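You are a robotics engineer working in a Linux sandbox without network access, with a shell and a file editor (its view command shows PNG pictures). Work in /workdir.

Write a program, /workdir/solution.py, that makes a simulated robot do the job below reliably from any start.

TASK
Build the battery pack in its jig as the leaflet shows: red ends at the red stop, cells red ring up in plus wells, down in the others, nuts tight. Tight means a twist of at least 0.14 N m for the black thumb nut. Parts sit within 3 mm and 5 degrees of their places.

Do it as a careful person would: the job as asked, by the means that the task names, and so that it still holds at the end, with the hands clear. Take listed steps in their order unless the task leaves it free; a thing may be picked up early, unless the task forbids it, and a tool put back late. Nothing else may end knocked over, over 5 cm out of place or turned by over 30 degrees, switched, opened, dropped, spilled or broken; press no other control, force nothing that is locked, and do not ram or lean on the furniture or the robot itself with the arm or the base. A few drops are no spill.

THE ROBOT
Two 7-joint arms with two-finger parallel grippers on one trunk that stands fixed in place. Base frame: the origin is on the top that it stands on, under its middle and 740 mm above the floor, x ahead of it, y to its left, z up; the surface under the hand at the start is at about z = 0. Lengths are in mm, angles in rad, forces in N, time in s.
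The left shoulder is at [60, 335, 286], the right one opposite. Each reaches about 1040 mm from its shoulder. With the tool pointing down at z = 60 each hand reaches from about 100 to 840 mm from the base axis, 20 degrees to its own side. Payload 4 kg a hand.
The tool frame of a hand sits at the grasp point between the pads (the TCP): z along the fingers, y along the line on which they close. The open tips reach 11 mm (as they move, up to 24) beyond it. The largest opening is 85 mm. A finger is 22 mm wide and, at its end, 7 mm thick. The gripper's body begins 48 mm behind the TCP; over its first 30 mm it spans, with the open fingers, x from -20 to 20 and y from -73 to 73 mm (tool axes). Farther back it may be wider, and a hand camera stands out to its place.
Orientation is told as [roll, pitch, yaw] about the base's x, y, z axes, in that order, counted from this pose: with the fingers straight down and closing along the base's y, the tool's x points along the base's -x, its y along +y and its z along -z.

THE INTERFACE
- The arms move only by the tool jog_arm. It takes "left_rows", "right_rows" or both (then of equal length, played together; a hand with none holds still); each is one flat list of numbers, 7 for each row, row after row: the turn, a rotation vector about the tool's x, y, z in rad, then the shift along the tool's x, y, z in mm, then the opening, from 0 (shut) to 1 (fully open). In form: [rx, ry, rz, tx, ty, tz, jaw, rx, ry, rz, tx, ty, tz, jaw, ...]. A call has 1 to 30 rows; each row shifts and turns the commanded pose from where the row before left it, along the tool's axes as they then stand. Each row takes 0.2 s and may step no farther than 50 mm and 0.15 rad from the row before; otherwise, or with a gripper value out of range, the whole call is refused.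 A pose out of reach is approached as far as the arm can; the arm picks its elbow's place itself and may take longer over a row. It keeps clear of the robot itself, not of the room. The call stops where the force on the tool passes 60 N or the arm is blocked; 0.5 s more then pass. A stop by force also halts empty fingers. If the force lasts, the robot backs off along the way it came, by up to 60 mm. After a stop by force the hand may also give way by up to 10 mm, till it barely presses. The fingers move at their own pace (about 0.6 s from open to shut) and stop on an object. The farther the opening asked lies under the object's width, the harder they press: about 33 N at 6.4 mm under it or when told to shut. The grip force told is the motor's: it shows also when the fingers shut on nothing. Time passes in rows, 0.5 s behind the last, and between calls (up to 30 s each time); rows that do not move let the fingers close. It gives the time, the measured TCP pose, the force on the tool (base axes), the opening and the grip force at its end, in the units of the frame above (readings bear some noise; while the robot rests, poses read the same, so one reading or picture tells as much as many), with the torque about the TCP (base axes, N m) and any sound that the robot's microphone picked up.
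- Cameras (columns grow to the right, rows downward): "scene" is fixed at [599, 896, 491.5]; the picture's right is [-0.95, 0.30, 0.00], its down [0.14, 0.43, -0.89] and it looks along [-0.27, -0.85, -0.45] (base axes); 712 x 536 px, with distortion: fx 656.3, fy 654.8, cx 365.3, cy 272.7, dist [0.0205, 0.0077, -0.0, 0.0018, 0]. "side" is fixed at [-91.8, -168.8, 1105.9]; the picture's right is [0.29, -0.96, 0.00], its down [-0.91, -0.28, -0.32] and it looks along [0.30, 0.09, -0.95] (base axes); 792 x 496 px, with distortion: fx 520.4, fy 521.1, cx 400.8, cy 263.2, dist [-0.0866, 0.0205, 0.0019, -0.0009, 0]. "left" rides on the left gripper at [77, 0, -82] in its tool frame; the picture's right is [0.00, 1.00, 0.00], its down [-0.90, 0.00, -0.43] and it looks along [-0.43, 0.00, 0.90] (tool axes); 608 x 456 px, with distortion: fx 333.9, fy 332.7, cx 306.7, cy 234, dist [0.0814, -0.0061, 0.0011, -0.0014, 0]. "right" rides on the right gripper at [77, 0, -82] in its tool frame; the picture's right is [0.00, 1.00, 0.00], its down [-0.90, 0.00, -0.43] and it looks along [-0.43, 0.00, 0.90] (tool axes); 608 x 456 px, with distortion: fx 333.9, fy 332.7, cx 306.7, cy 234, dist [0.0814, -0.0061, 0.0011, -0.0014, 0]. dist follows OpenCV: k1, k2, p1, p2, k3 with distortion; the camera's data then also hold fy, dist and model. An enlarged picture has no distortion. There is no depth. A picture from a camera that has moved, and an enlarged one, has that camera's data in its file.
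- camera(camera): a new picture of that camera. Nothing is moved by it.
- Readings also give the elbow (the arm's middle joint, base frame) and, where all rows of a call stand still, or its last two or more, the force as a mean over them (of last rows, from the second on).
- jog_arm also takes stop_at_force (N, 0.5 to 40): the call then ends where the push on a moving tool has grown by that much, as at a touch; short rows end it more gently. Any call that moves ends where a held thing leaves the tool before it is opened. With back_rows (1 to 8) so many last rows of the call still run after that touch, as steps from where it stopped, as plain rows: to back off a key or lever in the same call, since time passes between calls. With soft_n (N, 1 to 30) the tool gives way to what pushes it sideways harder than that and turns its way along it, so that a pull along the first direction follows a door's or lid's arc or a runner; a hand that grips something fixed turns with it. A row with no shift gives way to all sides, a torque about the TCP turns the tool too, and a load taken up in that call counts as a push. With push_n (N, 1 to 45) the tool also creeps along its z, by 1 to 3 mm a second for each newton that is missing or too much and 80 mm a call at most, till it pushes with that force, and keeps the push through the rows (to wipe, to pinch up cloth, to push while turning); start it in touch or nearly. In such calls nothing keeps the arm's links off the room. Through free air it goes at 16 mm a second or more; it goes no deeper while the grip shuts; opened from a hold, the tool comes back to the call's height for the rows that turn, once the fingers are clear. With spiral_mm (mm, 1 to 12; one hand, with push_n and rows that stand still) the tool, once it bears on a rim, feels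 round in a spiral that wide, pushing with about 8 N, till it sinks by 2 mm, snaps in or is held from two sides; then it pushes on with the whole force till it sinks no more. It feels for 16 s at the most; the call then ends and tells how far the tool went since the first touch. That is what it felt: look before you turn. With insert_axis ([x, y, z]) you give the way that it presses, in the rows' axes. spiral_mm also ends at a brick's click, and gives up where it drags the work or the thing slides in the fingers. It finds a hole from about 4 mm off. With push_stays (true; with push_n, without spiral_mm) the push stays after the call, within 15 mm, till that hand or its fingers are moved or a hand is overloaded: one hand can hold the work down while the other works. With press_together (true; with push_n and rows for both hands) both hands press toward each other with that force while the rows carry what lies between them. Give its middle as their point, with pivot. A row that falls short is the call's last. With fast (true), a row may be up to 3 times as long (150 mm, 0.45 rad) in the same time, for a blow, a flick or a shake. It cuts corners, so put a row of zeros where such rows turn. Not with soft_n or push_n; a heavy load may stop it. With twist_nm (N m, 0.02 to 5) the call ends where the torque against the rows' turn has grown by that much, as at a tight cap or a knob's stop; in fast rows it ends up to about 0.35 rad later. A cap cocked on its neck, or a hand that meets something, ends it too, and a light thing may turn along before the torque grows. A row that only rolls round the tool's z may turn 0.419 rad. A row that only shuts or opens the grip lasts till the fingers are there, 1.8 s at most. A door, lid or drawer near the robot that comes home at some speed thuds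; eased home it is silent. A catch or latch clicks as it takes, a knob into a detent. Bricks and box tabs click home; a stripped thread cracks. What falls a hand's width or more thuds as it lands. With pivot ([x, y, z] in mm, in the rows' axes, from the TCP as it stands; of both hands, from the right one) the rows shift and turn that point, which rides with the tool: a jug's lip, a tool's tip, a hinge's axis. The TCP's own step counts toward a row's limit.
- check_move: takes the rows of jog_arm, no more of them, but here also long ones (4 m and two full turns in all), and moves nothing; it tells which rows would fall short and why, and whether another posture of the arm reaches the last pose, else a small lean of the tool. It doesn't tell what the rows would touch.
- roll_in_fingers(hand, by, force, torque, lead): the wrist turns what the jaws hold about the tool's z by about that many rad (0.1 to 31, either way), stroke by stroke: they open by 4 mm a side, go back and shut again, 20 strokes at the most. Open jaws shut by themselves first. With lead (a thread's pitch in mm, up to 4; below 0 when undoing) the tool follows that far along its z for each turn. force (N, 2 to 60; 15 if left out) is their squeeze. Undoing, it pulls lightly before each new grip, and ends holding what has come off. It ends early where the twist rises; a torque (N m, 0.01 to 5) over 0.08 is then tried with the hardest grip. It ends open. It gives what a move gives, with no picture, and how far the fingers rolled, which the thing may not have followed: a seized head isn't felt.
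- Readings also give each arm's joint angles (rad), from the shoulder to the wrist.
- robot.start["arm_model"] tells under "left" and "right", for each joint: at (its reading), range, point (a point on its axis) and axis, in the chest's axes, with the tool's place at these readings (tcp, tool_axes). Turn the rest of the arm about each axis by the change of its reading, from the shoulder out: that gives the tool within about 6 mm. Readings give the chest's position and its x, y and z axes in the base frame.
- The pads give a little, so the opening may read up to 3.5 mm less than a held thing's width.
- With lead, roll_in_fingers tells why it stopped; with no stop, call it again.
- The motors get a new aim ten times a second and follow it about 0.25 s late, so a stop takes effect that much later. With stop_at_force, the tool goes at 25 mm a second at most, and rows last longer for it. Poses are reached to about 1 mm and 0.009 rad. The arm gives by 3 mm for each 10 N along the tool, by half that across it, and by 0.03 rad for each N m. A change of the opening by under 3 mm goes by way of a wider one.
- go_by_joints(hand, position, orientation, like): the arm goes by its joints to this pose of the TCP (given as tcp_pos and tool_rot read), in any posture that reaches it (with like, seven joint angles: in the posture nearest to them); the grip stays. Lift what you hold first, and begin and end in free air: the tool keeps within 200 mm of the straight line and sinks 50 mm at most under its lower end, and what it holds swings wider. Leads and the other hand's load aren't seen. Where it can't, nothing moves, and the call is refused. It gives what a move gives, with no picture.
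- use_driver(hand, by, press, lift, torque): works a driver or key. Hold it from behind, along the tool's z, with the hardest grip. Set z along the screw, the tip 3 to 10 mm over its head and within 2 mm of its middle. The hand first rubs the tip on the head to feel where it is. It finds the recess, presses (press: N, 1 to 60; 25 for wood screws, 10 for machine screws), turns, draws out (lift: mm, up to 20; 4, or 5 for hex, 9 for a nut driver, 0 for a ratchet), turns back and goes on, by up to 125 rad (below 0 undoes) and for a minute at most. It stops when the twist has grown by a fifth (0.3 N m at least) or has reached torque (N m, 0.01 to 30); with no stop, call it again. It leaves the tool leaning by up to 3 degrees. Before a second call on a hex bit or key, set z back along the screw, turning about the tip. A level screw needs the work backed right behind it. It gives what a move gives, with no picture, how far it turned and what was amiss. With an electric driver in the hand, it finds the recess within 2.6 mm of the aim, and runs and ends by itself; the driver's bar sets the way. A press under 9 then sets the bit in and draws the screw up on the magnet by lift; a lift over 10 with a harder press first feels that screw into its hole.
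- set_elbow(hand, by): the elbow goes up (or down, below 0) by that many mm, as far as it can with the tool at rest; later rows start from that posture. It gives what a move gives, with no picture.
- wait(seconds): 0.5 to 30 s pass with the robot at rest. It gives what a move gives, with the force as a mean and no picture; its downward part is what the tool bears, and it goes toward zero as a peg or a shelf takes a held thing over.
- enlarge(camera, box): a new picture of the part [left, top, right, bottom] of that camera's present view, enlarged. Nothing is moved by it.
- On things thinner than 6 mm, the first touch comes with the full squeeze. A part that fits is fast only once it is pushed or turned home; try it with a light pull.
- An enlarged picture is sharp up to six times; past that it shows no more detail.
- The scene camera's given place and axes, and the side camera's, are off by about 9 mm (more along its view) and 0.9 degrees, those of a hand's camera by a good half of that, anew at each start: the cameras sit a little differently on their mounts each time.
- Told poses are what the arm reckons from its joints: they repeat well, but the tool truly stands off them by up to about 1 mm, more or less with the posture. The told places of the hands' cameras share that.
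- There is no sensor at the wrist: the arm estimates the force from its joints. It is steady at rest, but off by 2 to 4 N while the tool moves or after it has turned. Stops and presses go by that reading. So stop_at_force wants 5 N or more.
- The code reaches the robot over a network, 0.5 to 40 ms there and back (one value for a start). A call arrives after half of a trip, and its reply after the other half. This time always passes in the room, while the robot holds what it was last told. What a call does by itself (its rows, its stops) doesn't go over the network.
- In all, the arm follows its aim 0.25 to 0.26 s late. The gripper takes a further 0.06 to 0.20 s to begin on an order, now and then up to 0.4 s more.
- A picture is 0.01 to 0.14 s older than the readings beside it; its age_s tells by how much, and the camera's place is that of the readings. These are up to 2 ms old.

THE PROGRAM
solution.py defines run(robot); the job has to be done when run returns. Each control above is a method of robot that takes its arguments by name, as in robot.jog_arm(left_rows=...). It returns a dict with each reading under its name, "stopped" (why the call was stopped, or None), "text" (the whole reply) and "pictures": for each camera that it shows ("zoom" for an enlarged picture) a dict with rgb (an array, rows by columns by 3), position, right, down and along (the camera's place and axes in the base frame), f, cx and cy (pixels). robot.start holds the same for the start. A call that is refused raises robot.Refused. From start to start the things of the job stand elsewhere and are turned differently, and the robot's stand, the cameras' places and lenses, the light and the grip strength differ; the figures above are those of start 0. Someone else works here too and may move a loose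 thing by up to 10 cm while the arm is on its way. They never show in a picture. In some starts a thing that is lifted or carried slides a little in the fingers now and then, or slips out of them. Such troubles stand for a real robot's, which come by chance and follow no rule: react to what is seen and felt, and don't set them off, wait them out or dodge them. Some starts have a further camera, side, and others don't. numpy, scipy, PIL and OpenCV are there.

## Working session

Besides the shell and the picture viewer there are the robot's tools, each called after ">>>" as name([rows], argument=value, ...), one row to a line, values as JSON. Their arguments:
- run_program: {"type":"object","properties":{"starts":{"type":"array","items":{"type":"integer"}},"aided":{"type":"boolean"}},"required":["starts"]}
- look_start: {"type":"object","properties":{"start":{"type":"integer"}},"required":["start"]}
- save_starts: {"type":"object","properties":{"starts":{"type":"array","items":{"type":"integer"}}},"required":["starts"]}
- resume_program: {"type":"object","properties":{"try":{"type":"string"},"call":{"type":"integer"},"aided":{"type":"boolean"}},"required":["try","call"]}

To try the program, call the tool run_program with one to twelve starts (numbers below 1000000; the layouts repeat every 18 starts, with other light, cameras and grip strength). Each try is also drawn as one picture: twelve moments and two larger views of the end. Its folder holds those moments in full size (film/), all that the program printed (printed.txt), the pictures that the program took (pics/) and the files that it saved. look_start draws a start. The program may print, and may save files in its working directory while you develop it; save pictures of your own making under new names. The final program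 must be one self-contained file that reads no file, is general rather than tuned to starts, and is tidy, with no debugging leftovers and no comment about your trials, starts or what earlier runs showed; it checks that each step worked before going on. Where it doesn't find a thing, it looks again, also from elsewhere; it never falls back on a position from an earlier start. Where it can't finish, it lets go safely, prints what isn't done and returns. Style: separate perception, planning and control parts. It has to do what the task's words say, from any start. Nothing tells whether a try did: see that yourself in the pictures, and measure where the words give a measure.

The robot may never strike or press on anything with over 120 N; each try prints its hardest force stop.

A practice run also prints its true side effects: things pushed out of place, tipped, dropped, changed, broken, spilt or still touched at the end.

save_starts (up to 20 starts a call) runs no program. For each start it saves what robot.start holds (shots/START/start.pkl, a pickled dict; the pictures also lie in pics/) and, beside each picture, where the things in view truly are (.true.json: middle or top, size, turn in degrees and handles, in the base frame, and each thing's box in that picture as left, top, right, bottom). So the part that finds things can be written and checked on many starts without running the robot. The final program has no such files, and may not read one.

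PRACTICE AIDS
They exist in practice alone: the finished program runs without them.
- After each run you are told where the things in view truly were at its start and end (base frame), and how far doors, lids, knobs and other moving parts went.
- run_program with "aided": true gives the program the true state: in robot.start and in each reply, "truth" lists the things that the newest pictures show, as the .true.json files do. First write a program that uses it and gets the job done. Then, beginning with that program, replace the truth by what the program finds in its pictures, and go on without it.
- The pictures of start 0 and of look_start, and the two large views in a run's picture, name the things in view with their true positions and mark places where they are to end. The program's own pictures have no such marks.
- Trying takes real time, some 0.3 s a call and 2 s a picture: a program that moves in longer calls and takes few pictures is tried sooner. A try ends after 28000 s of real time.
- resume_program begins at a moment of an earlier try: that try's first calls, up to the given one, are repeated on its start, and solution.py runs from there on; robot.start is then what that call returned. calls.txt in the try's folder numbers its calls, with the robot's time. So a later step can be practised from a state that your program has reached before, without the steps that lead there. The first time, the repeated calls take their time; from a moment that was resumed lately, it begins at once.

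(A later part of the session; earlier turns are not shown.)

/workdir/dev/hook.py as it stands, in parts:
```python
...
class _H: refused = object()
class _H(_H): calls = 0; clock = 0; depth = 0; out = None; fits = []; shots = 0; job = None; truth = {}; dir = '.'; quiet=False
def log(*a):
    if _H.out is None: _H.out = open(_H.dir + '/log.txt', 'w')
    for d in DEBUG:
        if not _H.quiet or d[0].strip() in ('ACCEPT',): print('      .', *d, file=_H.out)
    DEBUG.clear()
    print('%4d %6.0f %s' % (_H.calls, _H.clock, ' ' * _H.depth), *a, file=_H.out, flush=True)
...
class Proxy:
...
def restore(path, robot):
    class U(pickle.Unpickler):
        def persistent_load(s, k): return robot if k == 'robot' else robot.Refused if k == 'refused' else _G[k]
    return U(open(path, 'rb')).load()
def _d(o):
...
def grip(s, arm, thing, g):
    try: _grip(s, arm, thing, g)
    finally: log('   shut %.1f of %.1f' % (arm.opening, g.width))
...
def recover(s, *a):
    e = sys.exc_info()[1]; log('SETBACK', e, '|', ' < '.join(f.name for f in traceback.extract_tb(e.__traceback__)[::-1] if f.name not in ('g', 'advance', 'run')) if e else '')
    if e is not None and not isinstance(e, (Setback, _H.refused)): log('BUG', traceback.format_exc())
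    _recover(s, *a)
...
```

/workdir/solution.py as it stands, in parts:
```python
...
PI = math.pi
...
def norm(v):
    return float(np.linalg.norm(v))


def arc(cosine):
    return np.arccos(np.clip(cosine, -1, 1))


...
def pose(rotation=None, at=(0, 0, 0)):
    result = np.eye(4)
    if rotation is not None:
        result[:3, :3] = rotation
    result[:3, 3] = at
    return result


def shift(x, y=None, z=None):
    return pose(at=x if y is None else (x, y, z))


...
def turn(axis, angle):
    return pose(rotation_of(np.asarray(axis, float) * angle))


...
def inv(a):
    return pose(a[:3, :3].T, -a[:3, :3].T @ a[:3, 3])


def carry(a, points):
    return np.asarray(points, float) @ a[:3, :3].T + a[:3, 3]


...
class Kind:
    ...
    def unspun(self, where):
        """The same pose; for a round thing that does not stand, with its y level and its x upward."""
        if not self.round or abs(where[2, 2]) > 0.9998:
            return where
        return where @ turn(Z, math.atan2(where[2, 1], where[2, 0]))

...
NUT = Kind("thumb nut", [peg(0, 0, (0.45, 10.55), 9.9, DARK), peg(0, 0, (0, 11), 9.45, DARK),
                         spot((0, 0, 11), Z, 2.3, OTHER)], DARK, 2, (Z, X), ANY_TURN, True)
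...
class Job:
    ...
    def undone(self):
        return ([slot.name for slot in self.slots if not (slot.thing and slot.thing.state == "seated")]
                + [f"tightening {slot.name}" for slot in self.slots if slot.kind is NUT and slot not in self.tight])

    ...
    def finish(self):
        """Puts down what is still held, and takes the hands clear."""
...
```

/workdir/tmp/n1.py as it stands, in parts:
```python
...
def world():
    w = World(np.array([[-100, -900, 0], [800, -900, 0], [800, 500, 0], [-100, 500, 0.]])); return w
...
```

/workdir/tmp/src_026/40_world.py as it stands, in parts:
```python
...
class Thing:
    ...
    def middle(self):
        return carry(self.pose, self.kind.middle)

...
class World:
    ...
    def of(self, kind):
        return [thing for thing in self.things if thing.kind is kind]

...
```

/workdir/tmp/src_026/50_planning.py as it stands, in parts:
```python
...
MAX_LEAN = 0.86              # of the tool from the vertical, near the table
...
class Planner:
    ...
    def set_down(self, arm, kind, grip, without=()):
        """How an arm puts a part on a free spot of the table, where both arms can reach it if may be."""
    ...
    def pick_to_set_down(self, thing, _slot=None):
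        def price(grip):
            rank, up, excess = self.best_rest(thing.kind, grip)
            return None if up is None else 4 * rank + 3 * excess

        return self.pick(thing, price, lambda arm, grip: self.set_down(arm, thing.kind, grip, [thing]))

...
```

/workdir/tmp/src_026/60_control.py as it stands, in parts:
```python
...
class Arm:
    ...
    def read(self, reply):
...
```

```bash
cd /workdir; sed -n 560,720p runs/025_start37/log.txt | grep -v '^      \.' | cut -c1-200; sed -n 186,212p src/20_shapes.py
```

```text
 713   1020      height over seat 0.0 [-0.5  0.3  1.5]
 718   1024   check_seat left,right the cover
 718   1024    sight_seat left,right the cover
 721   1025       fit sup 0.97/553 [ 1.2 -0.3 -0.8  0.4  2.   4.8] sup 0.88/360 [ 0.7 -0.2  1.   0.4 -0.8  0.4] cam [ 0.4  0.  -0.4 -3.6  1.4 -1.2]
 721   1025       -> [ 0.1  0.5  0.1 -2.1  0.7  4.4] 
 721   1025  pick thumb nut@[147.9 356.5   5.4]^0 right[154. 352.  29.]/30 op42
 724   1038   REFUSED go_by_joints it found no way there; nothing moved
 726   1041   REFUSED go_by_joints it found no way there; nothing moved
 728   1042   REFUSED go_by_joints it found no way there; nothing moved
 730   1043   REFUSED go_by_joints it found no way there; nothing moved
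 734   1046     ! jog_arm None {'right hand out of reach, approached as far as the arm can': "row 1 (row 1: the arm would meet the robot's body; short by 7.0 mm and 0.0 rad)"}
 734   1046  SETBACK the right arm was stopped on its way | travel < pick < fetch
 734   1046  pick thumb nut@[ 73.6 239.7   5.4]^0 right[ 79. 235.  29.]/30 op42
 737   1057   check_target right thumb nut@[ 73.6 239.7   5.4]^0
 740   1058      fit sup 0.94/100 [ 0.1 -0.1  0.1  0.1  0.   5. ] cam [-0.   0.  -0.1 -0.1 -0.1 -0. ]
 740   1058      -> thumb nut@[ 72.2 239.    5.5]^0
 741   1060   check_again right thumb nut@[ 72.2 239.    5.5]^0 
 743   1061      fit sup 0.78/189 [ 0.4 -0.4  0.2  6.2  6.9 44.4] cam [ 0.  -0.  -0.1 -0.1 -0.2 -0. ]
 743   1061      -> thumb nut@[ 73.2 238.1   7.3]^0
 747   1067      shut 20.0 of 20.0
 750   1071   check_grip right
 752   1072      fit sup 1.00/84 [-0.  -0.3  0.2 -2.5  4.7  0. ] cam [ 0.  0. -0.  0. -0. -0.]
 752   1072  set_down right[482.  72.  28.]/30 op34
 758   1083     ! jog_arm stopped in row 11 (right hand): the force on the tool changed by as much as was asked; the commanded pose now lies on the row's line, as far along as the tool got {}
 765   1090  pick thumb nut@[479.9  81.2   5.5]^0 right[480.  81.  27.]/0 op42
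 766   1094   check_target right thumb nut@[479.9  81.2   5.5]^0
 769   1095      fit sup 0.83/86 [-0.1  0.1  0.1  0.2  0.1 15.2] cam [ 0.  -0.  -0.1 -0.1 -0.1 -0. ]
 769   1095      -> thumb nut@[480.2  80.5   8.4]^2
 770   1098   check_again right thumb nut@[480.2  80.5   8.4]^2 
 772   1099      fit sup 0.80/181 [-0.1 -0.1 -0.   0.3  0.2  3.3] cam [-0.  -0.1  0.  -0.2 -0.   0.1]
 772   1099      -> thumb nut@[479.2  81.2   5.4]^0
 776   1104      shut 20.0 of 20.0
 779   1108   check_grip right
 781   1109      fit sup 0.95/83 [ 1.1 -1.1  2.8  0.3  1.4  0. ] cam [ 0.  0. -0.  0. -0. -0.]
 781   1109  insert right[360.   3. 135.]/0 op28 the nut at the red end
 782   1116   post_observer right[360.   3. 135.]/0 op28 the nut at the red end
 783   1120      -> left 
 783   1120   check_grip right
 785   1121      fit sup 1.00/87 [ 0.1  0.  -0.1  4.5 -3.3 -0. ] cam [-0.  0.  0.  0.  0. -0.]
 786   1122   sight_slot right left the nut at the red end
 791   1124      fit sup 0.97/165 [ 0.   0.1  0.1  4.6 -6.  -0.1] sup 0.85/721 [ 0.5  1.   2.3 -2.7  1.7  6.7] cam [ 0.2  0.5  1.9 -1.1 -1.3  1.8]
 792   1128   sight_slot right left the nut at the red end
 796   1128      fit sup 0.96/164 [ 0.   0.2  0.1  0.4 -5.7 -0. ] sup 0.86/717 [ 0.1 -0.6  2.6 -2.3  2.1  0.5] cam [-0.1 -0.1  2.3 -1.1 -3.1  1.5]
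 796   1128   lower right the nut at the red end False
 797   1133      ! jog_arm stopped in row 10 (right hand): the force on the tool changed by as much as was asked; the commanded pose now lies on the row's line, as far along as the tool got {}
 797   1133      height over seat 3.3 [0.3 0.6 1.1]
 799   1196     ! roll_in_fingers None {'fingers rolled': 15.01}
 800   1257     ! roll_in_fingers None {'fingers rolled': 14.486}
 806   1264  pick thumb nut@[147.9 356.5   5.4]^0 right[154. 352.  29.]/30 op42
 809   1273   REFUSED go_by_joints it found no way there; nothing moved
 811   1275   REFUSED go_by_joints it found no way there; nothing moved
 813   1276   REFUSED go_by_joints it found no way there; nothing moved
 815   1277   REFUSED go_by_joints it found no way there; nothing moved
 819   1280     ! jog_arm None {'right hand out of reach, approached as far as the arm can': "row 1 (row 1: the arm would meet the robot's body; short by 10.0 mm and 0.035 rad)"}
 819   1280  SETBACK the right arm was stopped on its way | travel < pick < fetch
 819   1280  pick thumb nut@[147.9 356.5   5.4]^0 right[156. 355.  29.]/30 op42
 821   1285   check_target right thumb nut@[147.9 356.5   5.4]^0
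 824   1286      fit sup 0.92/97 [ 0.   0.2  0.1 14.4  1.4 24.1] cam [-0.  -0.  -0.  -0.  -0.1 -0. ]
 824   1286      -> thumb nut@[146.7 356.    5.5]^1
 825   1288   check_again right thumb nut@[146.7 356.    5.5]^1 
 827   1289      fit sup 0.83/200 [  0.5   0.    0.2  10.5   9.5 -24. ] cam [ 0.1 -0.  -0.2 -0.1 -0.3  0. ]
 827   1289      -> thumb nut@[146.4 356.1   5.6]^1
 831   1295      shut 18.3 of 20.0
 834   1299   check_grip right
 836   1300      fit sup 1.00/76 [  1.   -0.3   1.5 -11.4  -3.6   0.1] cam [-0.  0. -0.  0. -0. -0.]
 836   1300  set_down right[241.  66.  27.]/30 op34
 842   1312     ! jog_arm stopped in row 11 (right hand): the force on the tool changed by as much as was asked; the commanded pose now lies on the row's line, as far along as the tool got {}
 849   1319  pick thumb nut@[239.7  59.6   5.4]^0 right[240.  60.  27.]/0 op42
 850   1322   check_target right thumb nut@[239.7  59.6   5.4]^0
 853   1323      fit sup 0.85/88 [  0.4  -0.2   0.   -0.2  -0.2 -22.9] cam [-0.   0.  -0.   0.1  0.1  0. ]
 853   1323      -> thumb nut@[239.9  59.2   5.5]^0
 854   1325   check_again right thumb nut@[239.9  59.2   5.5]^0 
 856   1326      fit sup 0.84/190 [-0.2  0.   0.2 -0.3 -0.2 61.1] cam [-0.  -0.  -0.1  0.1  0.  -0. ]
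 856   1326      -> thumb nut@[240.   59.3   5.6]^0
 860   1332      shut 18.3 of 20.0
 863   1335   check_grip right
 865   1336      fit sup 0.95/75 [-0.   0.6  2.1 -1.5 12.1 -0. ] cam [ 0. -0. -0. -0. -0.  0.]
 865   1336  insert right[360. 174. 136.]/1 op28 the nut at the white end
 866   1339   post_observer right[360. 174. 136.]/1 op28 the nut at the white end
 868   1346      -> left 
 868   1346   check_grip right
 870   1347      fit sup 0.99/79 [ 0.3  0.2 -0.1  1.  11.8 -0. ] cam [-0.  0. -0.  0.  0. -0.]
 871   1348   sight_slot right left the nut at the white end
 876   1350      fit sup 0.97/140 [-0.1 -0.1 -0.2  0.5  6.8 -0. ] sup 0.85/666 [-0.5 -0.5  2.5  1.   0.4 -6.2] cam [-0.5 -0.2  0.6 -1.2  3.1 -0.1]
 877   1355   sight_slot right left the nut at the white end
 881   1356      fit sup 0.96/136 [-0.1 -0.1 -0.1  3.6 13.   0. ] sup 0.86/678 [ 0.   0.   1.9  2.7  0.9 -1.9] cam [-0.6 -0.1  0.4 -1.7  2.4 -0.4]
 882   1360   lower right the nut at the white end False
 883   1362      ! jog_arm stopped in row 10 (right hand): the force on the tool changed by as much as was asked; the commanded pose now lies on the row's line, as far along as the tool got {}
 883   1362      height over seat 4.0 [-0.2  0.3  1.5]
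 885   1424     ! roll_in_fingers None {'fingers rolled': 15.01}
 886   1492     ! roll_in_fingers None {'fingers rolled': 15.01}
 892   1499  tighten the nut at the red end
 897   1513   sight_nut left thumb nut@[360.2   5.3 116.9]^0
 899   1514      fit sup 0.80/86 [ 0.3 -2.  -0.1 -3.6 -3.7  0. ] cam [-0.  0.  0.  0.  0.  0.]
 899   1514      -> [360.5   5.8 111.4] 
 905   1563     ! roll_in_fingers the twist at the wrist rose to the torque asked for {'fingers rolled': 8.378}
 910   1568     -> 8.378 
 910   1568  tighten the nut at the white end
 912   1571   sight_nut left thumb nut@[360.5 173.3 117.3]^0
 914   1572      fit sup 0.85/92 [ 0.6 -1.9 -0.  -5.1 -2.7  0. ] cam [-0.  0.  0.  0.  0.  0.]
 914   1572      -> [361.1 173.9 111.9] 
 920   1613     ! roll_in_fingers it turns too hard, or the strokes slip, at about 0.18 N m {'fingers rolled': 3.979}
 921   1626     ! roll_in_fingers the twist at the wrist rose to the torque asked for {'fingers rolled': 0.297}
 926   1631     -> 4.276 
 926   1631  tighten the nut at the red end
 930   1643   sight_nut right thumb nut@[360.2   5.3 116.3]^0
 932   1644      fit sup 0.36/39 [ 0.  -1.7  0.   0.2 -0.2  0. ] cam [-0.  0. -0.  0.  0. -0.]
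 932   1644      -> [360.    6.7 111.2] 
 938   1662     ! roll_in_fingers the twist at the wrist rose to the torque asked for {'fingers rolled': 0.384}
 943   1667     -> 0.384 
 945   1672  END [] cpu 247

COVER = Kind("pack cover", [box(93, 19.5, (17, 20), BLUE), box(93, (17, 19.5), (0, 17), BLUE),
                            box(93, (-19.5, -17), (0, 17), BLUE), patch(50, 13, 20, WHITE)] + post_holes(20, 2.5),
             BLUE, 1, (Z, -Z, Y), HALF_TURN)
COVER.pinched(Z, Y, 39, (6, 10), ALONG).pinched(-Z, Y, 39, (2,), ALONG).pinched(Y, Z, 20, (20,), ALONG)

NUT = Kind("thumb nut", [peg(0, 0, (0.45, 10.55), 9.9, DARK), peg(0, 0, (0, 11), 9.45, DARK),
                         spot((0, 0, 11), Z, 2.3, OTHER)], DARK, 2, (Z, X), ANY_TURN, True)
NUT.pinched(Z, Y, 20, (2.5, 5)).pinched(X, Y, 20, (2.5, 5))

LEAFLET = Kind("leaflet", placed(shift(0, -96, 2) @ turn(X, 1.05), [box(210, (0, 303), (-3, 0), WHITE)])
               + [box(205, (-90, 96), (0, 3), WHITE)]
               + placed(shift(0, 78, 0) @ turn(X, 1.95), [box(130, (0, 190), (0, 50), WHITE)]), WHITE)
CELL_HOLDER = Kind("cell holder", [box(140, 105, (0, 6), GREY)]
                   + [solid for x in (35, 105) for y in (-70, 0, 70)
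                      for solid in (peg(x, y, (6, 22), 16, GREY), spot((x, y, 22), Z, 11.3, DARK))], GREY)
PARTS_HOLDER = Kind("parts holder", [box(145, 110, (0, 6), GREY)], GREY, twins=HALF_TURN)
BOARD_REST = Kind("board rest", [box((x - 6, x + 6), 14, (6, 18), GREY) for x in (-54, 54)], GREY)
BIN = Kind("bin", [box(78, 56, (0, 70), ORANGE)], ORANGE)
SPOOL = Kind("wire reel", [peg(0, 0, (0, 3), 35, DARK), peg(0, 0, (3, 47), 28, BLUE),
                           peg(0, 0, (47, 50), 35, DARK)], BLUE, round=True)

BIG_PARTS = (CASE, COVER, FRAME, BOARD, CELL, LINK)
PARTS = BIG_PARTS + (NUT,)
TALL, PLATES = (LEAFLET, BIN, SPOOL), (CELL_HOLDER, PARTS_HOLDER, JIG)
SEARCH_ORDER = (LEAFLET, BIN) + PLATES + (CASE, COVER, FRAME, BOARD, SPOOL, CELL, LINK, NUT)
PACK = box(93, 19.5, (8, 122))                        # the room that the finished pack takes in the jig
```

```bash
cd /workdir; cat > dev/exp_rim.py <<'E'
# experiment: lay both nuts on their rims, forget them, let the job go on; the first is stood up upside down
_rims = []
def lay_on_rim(job, thing):
    plan, orig = job.plan, Planner.best_rest
    def best_rest(s, kind, grip):
        up = min((twin[:3, :3] @ X for twin in kind.twins), key=lambda u: u @ grip.pose[:3, 2])
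        excess = arc(-up @ grip.pose[:3, 2]) - MAX_LEAN
        return (1, up, max(excess, 0)) if excess < 0.1 else (3, None, None)
    for attempt in range(5):
        Planner.best_rest = best_rest
        try:
            arm = next((a for a in job.crew.arms if a.held), None)
            if not arm:
                pick = plan.pick_to_set_down(thing)
                if not pick:
                    Planner.best_rest = orig
                    pick = plan.pick_to_set_down(thing); plan.tried.append(pick.reach); job.handler.pick(pick)
                    job.handler.set_down(plan.set_down(pick.reach.arm, NUT, pick.reach.arm.grip)); continue
                plan.tried.append(pick.reach); job.handler.pick(pick); arm = pick.reach.arm
            reach = plan.set_down(arm, NUT, arm.grip)
            where = reach.tool @ inv(arm.grip.pose)
            job.handler.set_down(reach)
            _rims.append((carry(where, NUT.middle), where[:3, 2] * (1 if _rims else -1)))
            log('ON RIM', _rims[-1], thing in job.world.things, _d(thing)); return
        except job.troubles as e:
            job.recover(1)
        finally:
            Planner.best_rest = orig
_supply0 = Planner.supply
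def supply(s, things, slot):
    for t in things:
        if t.kind is NUT and abs(t.pose[2, 2]) < 0.5 and _rims:
            axis = min(_rims, key=lambda r: norm(r[0] - t.middle))[1]
            log('LYING', _d(t), t.pose[:3, 2].round(2), axis.round(2))
            if t.pose[:3, 2] @ axis < 0:
                t.pose = NUT.unspun(t.pose @ shift(NUT.middle) @ turn(X, PI) @ shift(-NUT.middle))
    return _supply0(s, things, slot)
Planner.supply = supply
def run(robot):
    _H.calls = 721
    job = restore('/workdir/runs/025_start37/ck0721.pkl', Proxy(robot)); _H.job = job
    for thing in sorted(job.world.of(NUT), key=lambda t: t.middle[0]):
        lay_on_rim(job, thing)
    for thing in job.world.of(NUT):
        job.world.things.remove(thing); job.world.lost_at = thing.middle
    job.plan.tried = []
    def once(): del job.scout.survey
    job.scout.survey = once
    try: job.run()
    except Exception: log(traceback.format_exc()); raise
    finally:
        job.finish(); log('END', job.undone(), 'cpu %.0f' % time.process_time()); print('UNDONE', job.undone(), 'clock', _H.clock)
E
dev/build.sh dev/hook.py dev/exp_rim.py; mkdir -p tmp/x; cd tmp/x; cat > t.py <<'E'
import sys,types
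m=types.ModuleType('solution'); sys.modules['solution']=m
exec(compile(open('/workdir/solution.py').read(),'solution.py','exec'),m.__dict__)
class R: Refused=KeyError
job=m.restore('/workdir/runs/025_start37/ck0721.pkl',R())
print([m._d(t) for t in job.world.of(m.NUT)], vars(job.world).keys(), vars(job).keys(), vars(job.crew.arms[0]).keys(), vars(job.plan).keys())
E
OMP_NUM_THREADS=1 python3 t.py; cd /workdir; sed -n 1,40p src/40_world.py; sed -n 1,45p src/60_control.py; grep -n "__init__" -A8 src/50_planning.py
```

```text
['thumb nut@[147.9 356.5   5.4]^0', 'thumb nut@[ 73.6 239.7   5.4]^0'] dict_keys(['things', 'phantoms', 'lost_at', 'floor', 'robot_ground', 'table_seen', 'glimpsed', 'searched', 'table', 'room', 'table_corners']) dict_keys(['troubles', 'crew', 'world', 'plan', 'scout', 'handler', 'slots', 'purpose', 'tight', 'rounds']) dict_keys(['robot', 'side', 'chain', 'tones', 'mount', 'bias', 'held', 'grip', 'moves', 'pose', 'joints', 'force', 'opening', 'stopped', 'short', 'reply', 'camera', 'jaw', 'home', 'settled']) dict_keys(['world', 'arms', 'whim', 'random', 'tried'])
# =============================================================================
# Perception: what is where on the table
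# =============================================================================

@dataclass(eq=False)
class Thing:
    kind: Kind
    pose: np.ndarray
    state: str = "loose"             # or "held", or "seated"

    @property
    def middle(self):
        return carry(self.pose, self.kind.middle)

    @property
    def skin(self):
        return carry(self.pose, self.kind.skin)


def fence(points):
    """The convex outline of points, as rows of inward normal and offset."""
    corners = cv2.convexHull(np.asarray(points, np.float32)[:, :2].copy())[:, 0].astype(float)
    normals = unit(np.roll(corners, -1, 0) - corners)[:, ::-1] * [-1, 1]
    return np.c_[normals, -(normals * corners).sum(1)]


def depth_in(outline, points):
    return (points[..., :2] @ outline[:, :2].T + outline[:, 2]).min(-1)


def in_sight(camera, points, screen=None):
    """Which points on the table a hand's camera at that pose shows well."""
    local, ways = carry(inv(camera), points), points - camera[:3, 3]
    ranges = np.linalg.norm(ways, axis=1)
    good = (np.abs(local[:, :2]) * CAMERA_FOCAL < local[:, 2:] * (CAMERA_SIZE / 2 - 45)).all(1)
    good &= -ways[:, 2] > 0.68 * ranges
    if screen is not None:
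        good[good] = screen.cast(camera[:3, 3], unit(ways[good]), 8.0)[0] > ranges[good] - 45
    return good

# =============================================================================
# Control: the arms and their cameras
# =============================================================================

class Setback(Exception):
    """A step did not work out, and may be tried again after a new look."""


class Slipped(Setback):
    """What a hand held has left it."""


class Arm:
    def __init__(self, robot, side):
        self.robot, self.side = robot, side
        start = robot.start
        chest = pose(np.transpose(start["chest axes"]), start["chest position"])
        self.chain = Chain(start["arm_model"][side], chest)
        self.tones, self.mount = [], np.eye(4)
        self.bias = np.zeros(3)                       # of the readings against the steadier places of the camera
        self.held, self.grip, self.moves = None, None, 0
        self.read(start)
        self.camera = CAMERA @ shift(0, 0, carry(inv(self.pose @ CAMERA), start["pictures"][side]["position"])[2])
        self.jaw, self.home, self.settled = min(1.0, self.opening / FULL_OPENING), self.joints, True

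    def read(self, reply):
        def value(name):
            return np.array(reply[f"{self.side}_{name}"], float)

        axes = Rotation.from_euler("xyz", value("tool_rot")).as_matrix() @ DOWN
        self.pose = pose(axes, value("tcp_pos") - self.bias)
        self.joints, self.force, self.opening = value("joint angles"), value("force"), float(value("gripper_width"))
        self.stopped = reply.get("stopped")
        self.short = any("out of reach" in key for key in reply)
        self.reply = reply

    def after(self, reply):
        self.read(reply)
        self.moves, self.settled = self.moves + 1, False
        if self.held and not self.fits(self.grip):
            raise Slipped(f"the {self.held.kind.name} slipped from the {self.side} hand")
        return reply

    def load(self):
        """Points on the held thing, in the tool frame."""
28:    def __init__(self, model, chest):
29-        self.low, self.high = np.array(model["range"], float).T
30-        points, axes = carry(chest, model["point"]), unit(model["axis"]) @ chest[:3, :3].T
31-        tool = chest @ pose(Rotation.from_matrix(np.transpose(model["tool_axes"])).as_matrix(), model["tcp"])
32-        for j in reversed(range(7)):
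33-            back = shift(points[j]) @ turn(axes[j], -model["at"][j]) @ shift(-points[j])
34-            points[j + 1:], axes[j + 1:] = carry(back, points[j + 1:]), axes[j + 1:] @ back[:3, :3].T
35-            tool = back @ tool
36-        self.signs = np.sign(axes.sum(1))
--
122:    def __init__(self, world, arms):
123-        self.world, self.arms = world, arms
124-        self.whim, self.random, self.tried = 0.0, np.random.default_rng(0), []
125-
126-    def cheapest(self, costs, attempt, patience):
127-        """Tries the candidates in order of their least cost, and returns the best result.
128-        After setbacks a whim shuffles the order, so that another way is tried."""
129-        costs = costs + self.whim * self.random.random(len(costs))
130-        best = None
```

```bash
cd /workdir; export OMP_NUM_THREADS=1; (nohup timeout 1200 python3 dev/dry.py 0 1 2 3 4 5 6 7 8 9 10 11 12 13 14 15 16 17 > tmp/y1.txt 2>&1 &) ; sleep 1
```

```text
(no output)
```

>>> resume_program(try="025_start37", call=721)

```text
start 37: the program ran to its end; ended at 4356 s after 1686 calls; force stops 0; side effects: none; picture: runs/027_start37/film.png
truly, at the start (base frame, mm): cell case middle [161.0, -180.0, 58.0], turned 162.0 degrees; white cell frame middle [404.0, 121.0, 17.0], turned -178.0 degrees; green balance board middle [305.0, -207.0, 23.0], turned 89.0 degrees; blue pack cover middle [197.0, -6.0, 10.0], turned -26.0 degrees; red-ringed cell middle [304.0, 532.0, 35.0], turned 45.0 degrees; red-ringed cell middle [380.0, 432.0, 41.0], turned -168.0 degrees; red-ringed cell middle [370.0, 236.0, 16.0], turned 13.0 degrees; red-ringed cell middle [472.0, 533.0, 11.0], turned 0.0 degrees; red-ringed cell middle [426.0, 425.0, 41.0], turned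 -101.0 degrees; red-ringed cell middle [450.0, 352.0, 41.0], turned 149.0 degrees; orange cell link middle [534.0, 232.0, 7.0], turned -71.0 degrees; orange cell link middle [244.0, 269.0, 12.0], turned -83.0 degrees; orange cell link middle [191.0, 107.0, 7.0], turned 36.0 degrees; black thumb nut middle [147.0, 356.0, 6.0], turned -30.0 degrees; black thumb nut middle [72.0, 238.0, 6.0], turned -138.0 degrees; cell holder middle [366.0, 379.0, 11.0], turned -89.0 degrees
truly, at the end (base frame, mm): cell case middle [360.0, 90.0, 62.0], turned -90.0 degrees; white cell frame middle [360.0, 90.0, 77.0], turned 90.0 degrees; green balance board middle [358.0, 92.0, 113.0], turned -92.0 degrees; blue pack cover middle [358.0, 91.0, 111.0], turned -92.0 degrees; red-ringed cell middle [360.0, 152.0, 47.0], turned -14.0 degrees; red-ringed cell middle [360.0, 128.0, 47.0], turned 118.0 degrees; red-ringed cell middle [360.0, 53.0, 47.0], turned 101.0 degrees; red-ringed cell middle [360.0, 103.0, 47.0], turned 94.0 degrees; red-ringed cell middle [360.0, 78.0, 47.0], turned 178.0 degrees; red-ringed cell middle [360.0, 28.0, 47.0], turned 87.0 degrees; orange cell link middle [359.0, 41.0, 89.0], turned -91.0 degrees; orange cell link middle [360.0, 140.0, 89.0], turned -91.0 degrees; orange cell link middle [360.0, 90.0, 89.0], turned 90.0 degrees; black thumb nut middle [360.0, 174.0, 114.0], turned -107.0 degrees
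the nut at the red end: the nut has not taken the thread
the nut at the red end: the nut has not taken the thread
the nut at the red end: the thumb nut does not sit in its place
the nut at the red end: the thumb nut is not where it was
the nut at the red end: no thumb nut is to be seen
the nut at the red end: no thumb nut is to be seen
the nut at the red end: no thumb nut is to be seen
the nut at the red end: the fingers met something on the way to the thumb nut
the nut at the red end: the thumb nut is not where it was
the nut at the red end: the thumb nut has moved
the nut at the red end: the thumb nut is not where it was
the nut at the red end: no thumb nut is to be seen
the nut at the red end: the thumb nut is not where it was
the nut at the red end: the thumb nut is not where it was
the nut at the red end: no thumb nut is to be seen
the nut at the red end: no thumb nut is to be seen
UNDONE ['the nut at the red end', 'tightening the nut at the red end'] clock 4355.6
```

```bash
cd /workdir; cp tmp/solution_clean_026.py solution.py; pgrep -af python | head; cat tmp/y1.txt | cut -c1-60; ls -la --time-style=full-iso runs/027_start37/ck* | awk '{print $7,$9}' | cut -c1-8,20- | tr '\n' ' '; grep -v '^      \.' runs/027_start37/log.txt | grep -v "sight_slot\|post_obs\|  fit \|-> left\|-> right" | cut -c1-170 | head -210
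```

```text
0 DONE 10s case:r > cell:l > cell:l > cell:l > cell:l H > ce
1 DONE 25s frame:l DOWN cell:l/36 DOWN/45 case:l > cell:l > 
2 DONE 23s case:r > cell:r > cell:l > cell:l > cell:l H > ce
3 DONE 18s case:r > cell:l > cell:l > cell:l > cell:l H > ce
4 DONE 19s case:l > cell:l > cell:l > cell:l > cell:l H > ce
5 DONE 122s case:l/12 >/15 cell:l > cell:l > cell:r > cell:r
6 DONE 80s frame:r DOWN case:r > cell:r > cell:r > cell:l > 
7 DONE 15s link:l DOWN case:r > cell:l > cell:l > cell:l > c
8 DONE 17s case:r > cell:l > cell:l > cell:l > cell:r H > ce
9 DONE 23s frame:l DOWN case:r > cell:l > cell:l > cell:l > 
10 DONE 19s link:l DOWN case:l > cell:l > cell:l > cell:l > 
11 DONE 22s frame:l DOWN case:r > cell:r > cell:r > cell:r >
12 DONE 18s link:r/15 DOWN/14 case:r > cell:l > cell:l > cel
13 DONE 20s link:r DOWN case:l > cell:l > cell:l > cell:l > 
14 DONE 22s cell:l DOWN case:l > cell:l > cell:l > cell:l > 
15 DONE 23s link:l DOWN case:l > cell:l > cell:l > cell:l > 
16 DONE 25s frame:r DOWN case:r > cell:r > cell:l > cell:l >
17 DONE 18s case:r > cell:r > cell:r > cell:r > cell:l H > c
00:03:06runs/027_start37/ck0782.pkl 00:03:43runs/027_start37/ck0807.pkl 00:04:20runs/027_start37/ck0822.pkl 00:04:53runs/027_start37/ck0840.pkl 00:11:09runs/027_start37/ck0870.pkl 00:11:43runs/027_start37/ck0887.pkl 00:12:27runs/027_start37/ck0900.pkl 00:12:54runs/027_start37/ck0916.pkl 00:18:51runs/027_start37/ck0942.pkl 00:36:10runs/027_start37/ck0963.pkl 00:36:49runs/027_start37/ck0981.pkl 00:44:26runs/027_start37/ck1010.pkl 01:01:39runs/027_start37/ck1032.pkl 01:02:18runs/027_start37/ck1050.pkl 01:09:29runs/027_start37/ck1075.pkl 01:14:08runs/027_start37/ck1092.pkl 01:14:38runs/027_start37/ck1106.pkl 01:17:38runs/027_start37/ck1240.pkl 01:21:42runs/027_start37/ck1402.pkl 01:25:52runs/027_start37/ck1570.pkl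 01:29:10runs/027_start37/ck1708.pkl 01:29:46runs/027_start37/ck1738.pkl 01:29:53runs/027_start37/ck1742.pkl 01:30:17runs/027_start37/ck1760.pkl 01:30:29runs/027_start37/ck1767.pkl 01:34:23runs/027_start37/ck1954.pkl 01:36:19runs/027_start37/ck2047.pkl 01:36:58runs/027_start37/ck2071.pkl 01:40:05runs/027_start37/ck2223.pkl  721      0  pick thumb nut@[ 73.6 239.7   5.4]^0 left[ 78. 227.  27.]/45 op42
 722   1029   check_target left thumb nut@[ 73.6 239.7   5.4]^0
 725   1030      -> thumb nut@[ 73.6 238.2   5.6]^1
 726   1032   check_again left thumb nut@[ 73.6 238.2   5.6]^1 
 728   1033      -> thumb nut@[ 73.4 238.2   5.6]^0
 732   1039      shut 18.3 of 20.0
 735   1042   check_grip left
 737   1044  set_down left[485. 123.  36.]/42 op34
 751   1068  ON RIM (array([480. , 100. ,  10.2]), array([-0., -1.,  0.])) True thumb nut@[479.9 104.4   9.7]^90
 751   1068  pick thumb nut@[147.9 356.5   5.4]^0 left[161. 361.  27.]/45 op42
 752   1075   check_target left thumb nut@[147.9 356.5   5.4]^0
 755   1076      -> thumb nut@[147.1 356.8   5.5]^0
 756   1078   check_again left thumb nut@[147.1 356.8   5.5]^0 
 758   1078      -> thumb nut@[147.2 356.6   5.6]^0
 762   1084      shut 18.8 of 20.0
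 765   1087   check_grip left
 767   1088  set_down left[485.  42.  29.]/44 op34
 782   1111  ON RIM (array([480.  ,  20.  ,  10.01]), array([0., 1., 0.])) True thumb nut@[477.9  21.5   9.5]^92
 782   1111  WORLD leaflet@[667.  116.4  99.7]^0 bin@[682.5 673.9  34.9]^0 cell holder@[372.  381.    4.2]^0 parts holder@[ 339.9 -209.3    2.5]^0 jig@[360.8  89.4   6. ]
 782   1111  mounts [ 4.8 -1.7 -7.4 -3.3  6.9 -1.2] [  0.5  -4.2   2.8 -15.8   3.   -6.2]
 782   1111  find cell case,pack cover,cell frame,balance board,cell,cell link,thumb nut
 791   1116  LYING thumb nut@[480.6  22.7   9.7]^90 [-0.03  1.    0.  ] [0. 1. 0.]
 791   1116  LYING thumb nut@[482.7 104.6   9.7]^90 [ 0.03 -1.    0.  ] [-0. -1.  0.]
 791   1116  pick thumb nut@[482.7 104.6   9.7]^90 left[483.  91.  27.]/45 op42
 792   1122   check_target left thumb nut@[482.7 104.6   9.7]^90
 795   1123      -> thumb nut@[480.7 104.3   9.7]^90
 796   1125   check_again left thumb nut@[480.7 104.3   9.7]^90 
 798   1126      -> thumb nut@[480.9 104.1   9.7]^90
 802   1132      shut 18.8 of 20.0
 805   1135   check_grip left
 807   1136  set_down left[500. 105.  25.]/44 op34
 808   1136   REFUSED go_by_joints it found no way there; nothing moved
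 815   1153     ! jog_arm stopped in row 11 (left hand): the force on the tool changed by as much as was asked; the commanded pose now lies on the row's line, as far alon
 822   1160  LYING thumb nut@[480.6  22.7   9.7]^90 [-0.03  1.    0.  ] [0. 1. 0.]
 822   1160  pick thumb nut@[499.7 119.6   5.4]^0 right[500. 120.  27.]/0 op42
 825   1173   check_target right thumb nut@[499.7 119.6   5.4]^0
 828   1174      -> thumb nut@[498.7 119.2   6.2]^6
 829   1176   check_again right thumb nut@[498.7 119.2   6.2]^6 
 831   1177      -> thumb nut@[499.5 119.7   5.4]^0
 835   1184      shut 18.3 of 20.0
 838   1187   check_grip right
 840   1188  insert right[360.   5. 136.]/5 op28 the nut at the red end
 842   1196   check_grip right
 860   1208   lower right the nut at the red end False
 861   1212      height over seat -1.7 [-1.1 -1.7  5.5]
 863   1274     ! roll_in_fingers None {'fingers rolled': 15.01}
 864   1335     ! roll_in_fingers None {'fingers rolled': 14.486}
 870   1341  LYING thumb nut@[477.5  20.9   9.6]^90 [-0.02  1.   -0.  ] [0. 1. 0.]
 870   1341  pick thumb nut@[477.5  20.9   9.6]^90 left[477.  34.  27.]/45 op42
 872   1354   check_target left thumb nut@[477.5  20.9   9.6]^90
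 875   1355      -> thumb nut@[477.7  22.    9.7]^90
 876   1357   check_again left thumb nut@[477.7  22.    9.7]^90 
 878   1358      -> thumb nut@[477.1  21.7   9.7]^90
 882   1363      shut 18.8 of 20.0
 885   1367   check_grip left
 887   1368  set_down left[489. 115.  26.]/43 op34
 893   1386     ! jog_arm stopped in row 11 (left hand): the force on the tool changed by as much as was asked; the commanded pose now lies on the row's line, as far alon
 900   1393  pick thumb nut@[480.6 101.    5.4]^0 left[481. 101.  27.]/0 op42
 901   1396   check_target left thumb nut@[480.6 101.    5.4]^0
 904   1397      -> thumb nut@[481.2 101.5   5.4]^0
 905   1399   check_again left thumb nut@[481.2 101.5   5.4]^0 
 907   1400      -> thumb nut@[481.2 101.4   5.4]^0
 911   1406      shut 20.0 of 20.0
 914   1410   check_grip left
 916   1411  insert left[360. 176. 137.]/0 op28 the nut at the white end
 918   1418   check_grip left
 932   1431   lower left the nut at the white end False
 933   1434      ! jog_arm stopped in row 9 (left hand): the force on the tool changed by as much as was asked; the commanded pose now lies on the row's line, as far alon
 933   1434      height over seat 3.9 [-1.7 -0.7  0.3]
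 935   1496     ! roll_in_fingers None {'fingers rolled': 15.01}
 936   1565     ! roll_in_fingers None {'fingers rolled': 15.01}
 942   1572  tighten the nut at the red end
 946   1586   sight_nut right thumb nut@[360.2   5.  116.9]^0
 948   1587      -> [359.8   6.6 111.6] 
 954   1655     ! roll_in_fingers None {'fingers rolled': 16.93}
 955   1725     ! roll_in_fingers None {'fingers rolled': 15.708}
 956   1795     ! roll_in_fingers None {'fingers rolled': 15.708}
 957   1865     ! roll_in_fingers None {'fingers rolled': 15.708}
 958   1935     ! roll_in_fingers None {'fingers rolled': 15.708}
 959   2006     ! roll_in_fingers None {'fingers rolled': 15.708}
 963   2011  SETBACK the nut has not taken the thread | tighten < tighten_next
 963   2011  pick thumb nut@[360.2   5.  116.3]^0 left[360.   5. 137.]/0 op42
 966   2027   check_target left thumb nut@[360.2   5.  116.3]^0
 969   2028      -> thumb nut@[360.5   6.2 116.1]^4
 970   2030   check_again left thumb nut@[360.5   6.2 116.1]^4 
 972   2031      -> thumb nut@[360.3   6.2 115.8]^4
 976   2037      shut 19.6 of 20.0
 979   2040   check_grip left
 981   2041  insert left[360.   5. 139.]/1 op28 the nut at the red end
 983   2046   check_grip left
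 997   2058   lower left the nut at the red end False
 998   2061      height over seat -0.5 [-1.7 -0.2  3.4]
1000   2123     ! roll_in_fingers None {'fingers rolled': 15.01}
1001   2196     ! roll_in_fingers None {'fingers rolled': 13.439}
1007   2202   check_seat left,right the nut at the red end
1007   2202    sight_seat left,right the nut at the red end
1010   2203       -> [ -0.3  -0.1   0.  -25.5  -3.5   6.5] 
1010   2203  tighten the nut at the red end
1014   2221   sight_nut right thumb nut@[360.7   6.  116.9]^0
1016   2222      -> [359.8   7.  111.6] 
1022   2292     ! roll_in_fingers None {'fingers rolled': 16.93}
1023   2362     ! roll_in_fingers None {'fingers rolled': 15.708}
1024   2432     ! roll_in_fingers None {'fingers rolled': 15.708}
1025   2502     ! roll_in_fingers None {'fingers rolled': 15.708}
1026   2572     ! roll_in_fingers None {'fingers rolled': 15.708}
1027   2643     ! roll_in_fingers None {'fingers rolled': 15.708}
1032   2648  SETBACK the nut has not taken the thread | tighten < tighten_next
1032   2648  pick thumb nut@[360.7   6.  116.2]^0 left[361.   6. 137.]/0 op42
1035   2665   check_target left thumb nut@[360.7   6.  116.2]^0
1038   2666      -> thumb nut@[360.8   5.  117. ]^3
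1039   2667   check_again left thumb nut@[360.8   5.  117. ]^3 
1041   2668      -> thumb nut@[360.7   5.  116.8]^4
1045   2673      shut 20.0 of 20.0
1048   2676   check_grip left
1050   2678  insert left[360.   5. 139.]/1 op28 the nut at the red end
1052   2687   check_grip left
1065   2697   lower left the nut at the red end False
1066   2703      height over seat -0.1 [-0.8  0.5  6.6]
1068   2765     ! roll_in_fingers None {'fingers rolled': 15.01}
1069   2838     ! roll_in_fingers None {'fingers rolled': 15.01}
1075   2845  tighten the nut at the white end
1079   2858   sight_nut right thumb nut@[361.7 173.6 116.2]^1
1081   2860      -> [360.3 173.6 111.3] 
1087   2934     ! roll_in_fingers None {'fingers rolled': 14.242}
1088   2962     ! roll_in_fingers the twist at the wrist rose to the torque asked for {'fingers rolled': 2.897}
1092   2966     -> 17.139 
1092   2966  tighten the nut at the red end
1094   2970   sight_nut right thumb nut@[360.    5.6 115.7]^1
1096   2971      -> [360.    5.7 110.3] 
1099   2974     ! jog_arm stopped in row 4 (right hand): the force on the tool changed by as much as was asked; the commanded pose now lies on the row's line, as far alon
1101   2977   check_seat right the nut at the red end
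1101   2977    sight_seat right the nut at the red end
1104   2983    sight_seat right the nut at the red end
1106   2984  SETBACK the thumb nut does not sit in its place | check_seat < close_in_on_nut < tighten < tighten_next
1106   2984  find cell case,pack cover,cell frame,balance board,cell,cell link,thumb nut
1235   3088     -> None 18s
1235   3088  pick thumb nut@[365.7  15.2 119.2]^22 right[361.  21. 139.]/22 op42
1237   3100   check_target right thumb nut@[365.7  15.2 119.2]^22
1240   3101      -> thumb nut@[353.5  28.4 115.5]^0
1240   3101  SETBACK the thumb nut is not where it was | check_target < pick < fetch
1240   3101  find cell case,pack cover,cell frame,balance board,cell,cell link,thumb nut
1400   3259     -> None 23s
1400   3259  SETBACK no thumb nut is to be seen | fetch
1402   3269  find thumb nut
1570   3426     -> None 26s
1570   3426  SETBACK no thumb nut is to be seen | fetch
1570   3426  find thumb nut
1708   3589     -> None 19s
1708   3589  SETBACK no thumb nut is to be seen | fetch
1708   3589  find thumb nut
1723   3601  pick thumb nut@[348.5  42.1 115.6]^0 left[348.  42. 137.]/0 op42
1724   3604   check_target left thumb nut@[348.5  42.1 115.6]^0
1727   3605      -> thumb nut@[354.2  31.4 118.7]^19
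1728   3607   check_again left thumb nut@[354.2  31.4 118.7]^19 
1730   3608      -> thumb nut@[350.1  45.3 115.6]^0
1733   3613     ! jog_arm stopped in row 6 (left hand): the force on the tool changed by as much as was asked; the commanded pose now lies on the row's line, as far along
1733   3613  SETBACK the fingers met something on the way to the thumb nut | pick < fetch
1738   3624  pick thumb nut@[350.1  45.3 115.6]^0 right[350.  45. 137.]/0 op42
1739   3632   check_target right thumb nut@[350.1  45.3 115.6]^0
1742   3633      -> thumb nut@[350.1  45.3 115.6]^0
1742   3633  SETBACK the thumb nut is not where it was | check_target < pick < fetch
1742   3633  find cell case,pack cover,cell frame,balance board,cell,cell link,thumb nut
1751   3642  pick thumb nut@[373.3  27.2 118.1]^19 left[365.  27. 140.]/19 op42
1754   3655   check_target left thumb nut@[373.3  27.2 118.1]^19
1757   3656      -> thumb nut@[375.4  31.7 119.1]^28
1758   3658   check_again left thumb nut@[375.4  31.7 119.1]^28 
1760   3659      -> thumb nut@[390.   40.8 119.5]^88
1760   3659  SETBACK the thumb nut has moved | check_again < pick < fetch
1760   3659  LYING thumb nut@[390.   40.8 119.5]^88 [-0.95 -0.3   0.04] [0. 1. 0.]
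1760   3659  pick thumb nut@[390.   40.8 119.5]^92 left[414.  48. 132.]/47 op42
1761   3667   check_target left thumb nut@[390.   40.8 119.5]^92
1764   3668      -> thumb nut@[250.8  -8.1  18. ]^90
1764   3668  SETBACK the thumb nut is not where it was | check_target < pick < fetch
1767   3675  find cell case,pack cover,cell frame,balance board,cell,cell link,thumb nut
1954   3871     -> None 23s
1954   3871  SETBACK no thumb nut is to be seen | fetch
1954   3871  find thumb nut
2043   3948     -> None 11s
2043   3948  pick thumb nut@[343.5  43.8 118.6]^15 left[346.  49. 139.]/15 op42
2044   3953   check_target left thumb nut@[343.5  43.8 118.6]^15
2047   3954      -> thumb nut@[343.5  43.8 118.6]^15
2047   3954  SETBACK the thumb nut is not where it was | check_target < pick < fetch
2047   3954  find cell case,pack cover,cell frame,balance board,cell,cell link,thumb nut
2064   3975  pick thumb nut@[367.5  23.8 118.6]^23 right[362.  31. 140.]/23 op42
2066   3986   check_target right thumb nut@[367.5  23.8 118.6]^23
2069   3987      -> thumb nut@[368.   15.3 115.5]^0
2069   3987  SETBACK the thumb nut is not where it was | check_target < pick < fetch
2071   3993  find cell case,pack cover,cell frame,balance board,cell,cell link,thumb nut
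2223   4147     -> None 17s
2223   4147  SETBACK no thumb nut is to be seen | fetch
2223   4147  find thumb nut
2405   4343     -> None 21s
2405   4343  SETBACK no thumb nut is to be seen | fetch
2407   4356  END ['the nut at the red end', 'tightening the nut at the red end'] cpu 224
```

```bash
cd /workdir; for r in runs/02[2-6]_*; do f=$(ls -tr --time-style=full-iso -l $r/pics | sed -n 2p | awk '{print $7}' | cut -c1-8); l=$(ls -t --time-style=full-iso -l $r/pics | sed -n 2p | awk '{print $7}' | cut -c1-8); e=$(stat -c %y $r/film.png | cut -c12-19); b=$(stat -c %w $r | cut -c12-19); c=$(ls -tr $r/ck* 2>/dev/null| head -1); [ -n "$c" ] && c=$(stat -c %y $c | cut -c12-19); echo $r born $b firstck $c pics $f $l film $e; done; grep -h "height over seat" -B3 runs/02[0-5]*/log.txt | grep -A2 "lower .* the nut" | grep "height over" | awk '{print $6}' | tr '\n' ' '; diff <(cat tmp/src_026/*.py) <(cat src/*.py) | grep -c '^[<>]'
```

```text
runs/022_start26 born 16:02:21 firstck 16:05:39 pics 00:00:00 00:00:00 film 00:00:00
runs/022_start28 born 16:02:21 firstck 16:06:05 pics 00:00:00 00:00:00 film 00:00:00
runs/022_start29 born 16:02:22 firstck 16:05:49 pics 00:00:00 00:00:00 film 00:00:00
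runs/022_start30 born 16:02:22 firstck 16:05:44 pics 00:00:00 00:00:00 film 00:00:00
runs/023_start29 born 17:25:06 firstck 17:51:19 pics 00:00:00 00:00:00 film 00:00:00
runs/024_start31 born 19:11:06 firstck 19:15:00 pics 00:00:00 00:00:00 film 00:00:00
runs/024_start32 born 19:11:05 firstck 19:15:02 pics 00:00:00 00:00:00 film 00:00:00
runs/024_start33 born 19:11:05 firstck 19:15:16 pics 00:00:00 00:00:00 film 00:00:00
runs/024_start35 born 19:11:05 firstck 19:15:13 pics 00:00:00 00:00:00 film 00:00:00
runs/025_start37 born 20:21:12 firstck 20:25:43 pics 00:00:00 00:00:00 film 00:00:00
runs/025_start42 born 20:21:13 firstck 20:25:43 pics 00:00:00 00:00:00 film 00:00:00
runs/025_start45 born 20:21:13 firstck 20:25:45 pics 00:00:00 00:00:00 film 00:00:00
runs/025_start52 born 20:21:11 firstck 20:25:33 pics 00:00:00 00:00:00 film 00:00:00
runs/026_start65 born 21:16:21 firstck pics 00:00:00 00:00:00 film 00:00:00
runs/026_start77 born 21:16:21 firstck pics 00:00:00 00:00:00 film 00:00:00
runs/026_start78 born 21:16:21 firstck pics 00:00:00 00:00:00 film 00:00:00
runs/026_start87 born 21:16:20 firstck pics 00:00:00 00:00:00 film 00:00:00
3.9 3.6 3.3 3.3 3.5 3.6 3.5 3.9 3.0 5.2 3.4 3.1 3.9 3.8 4.0 4.0 3.9 3.8 3.1 3.4 3.3 4.0 4.4 4.0 3.8 4.0 3.5 3.8 169
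```

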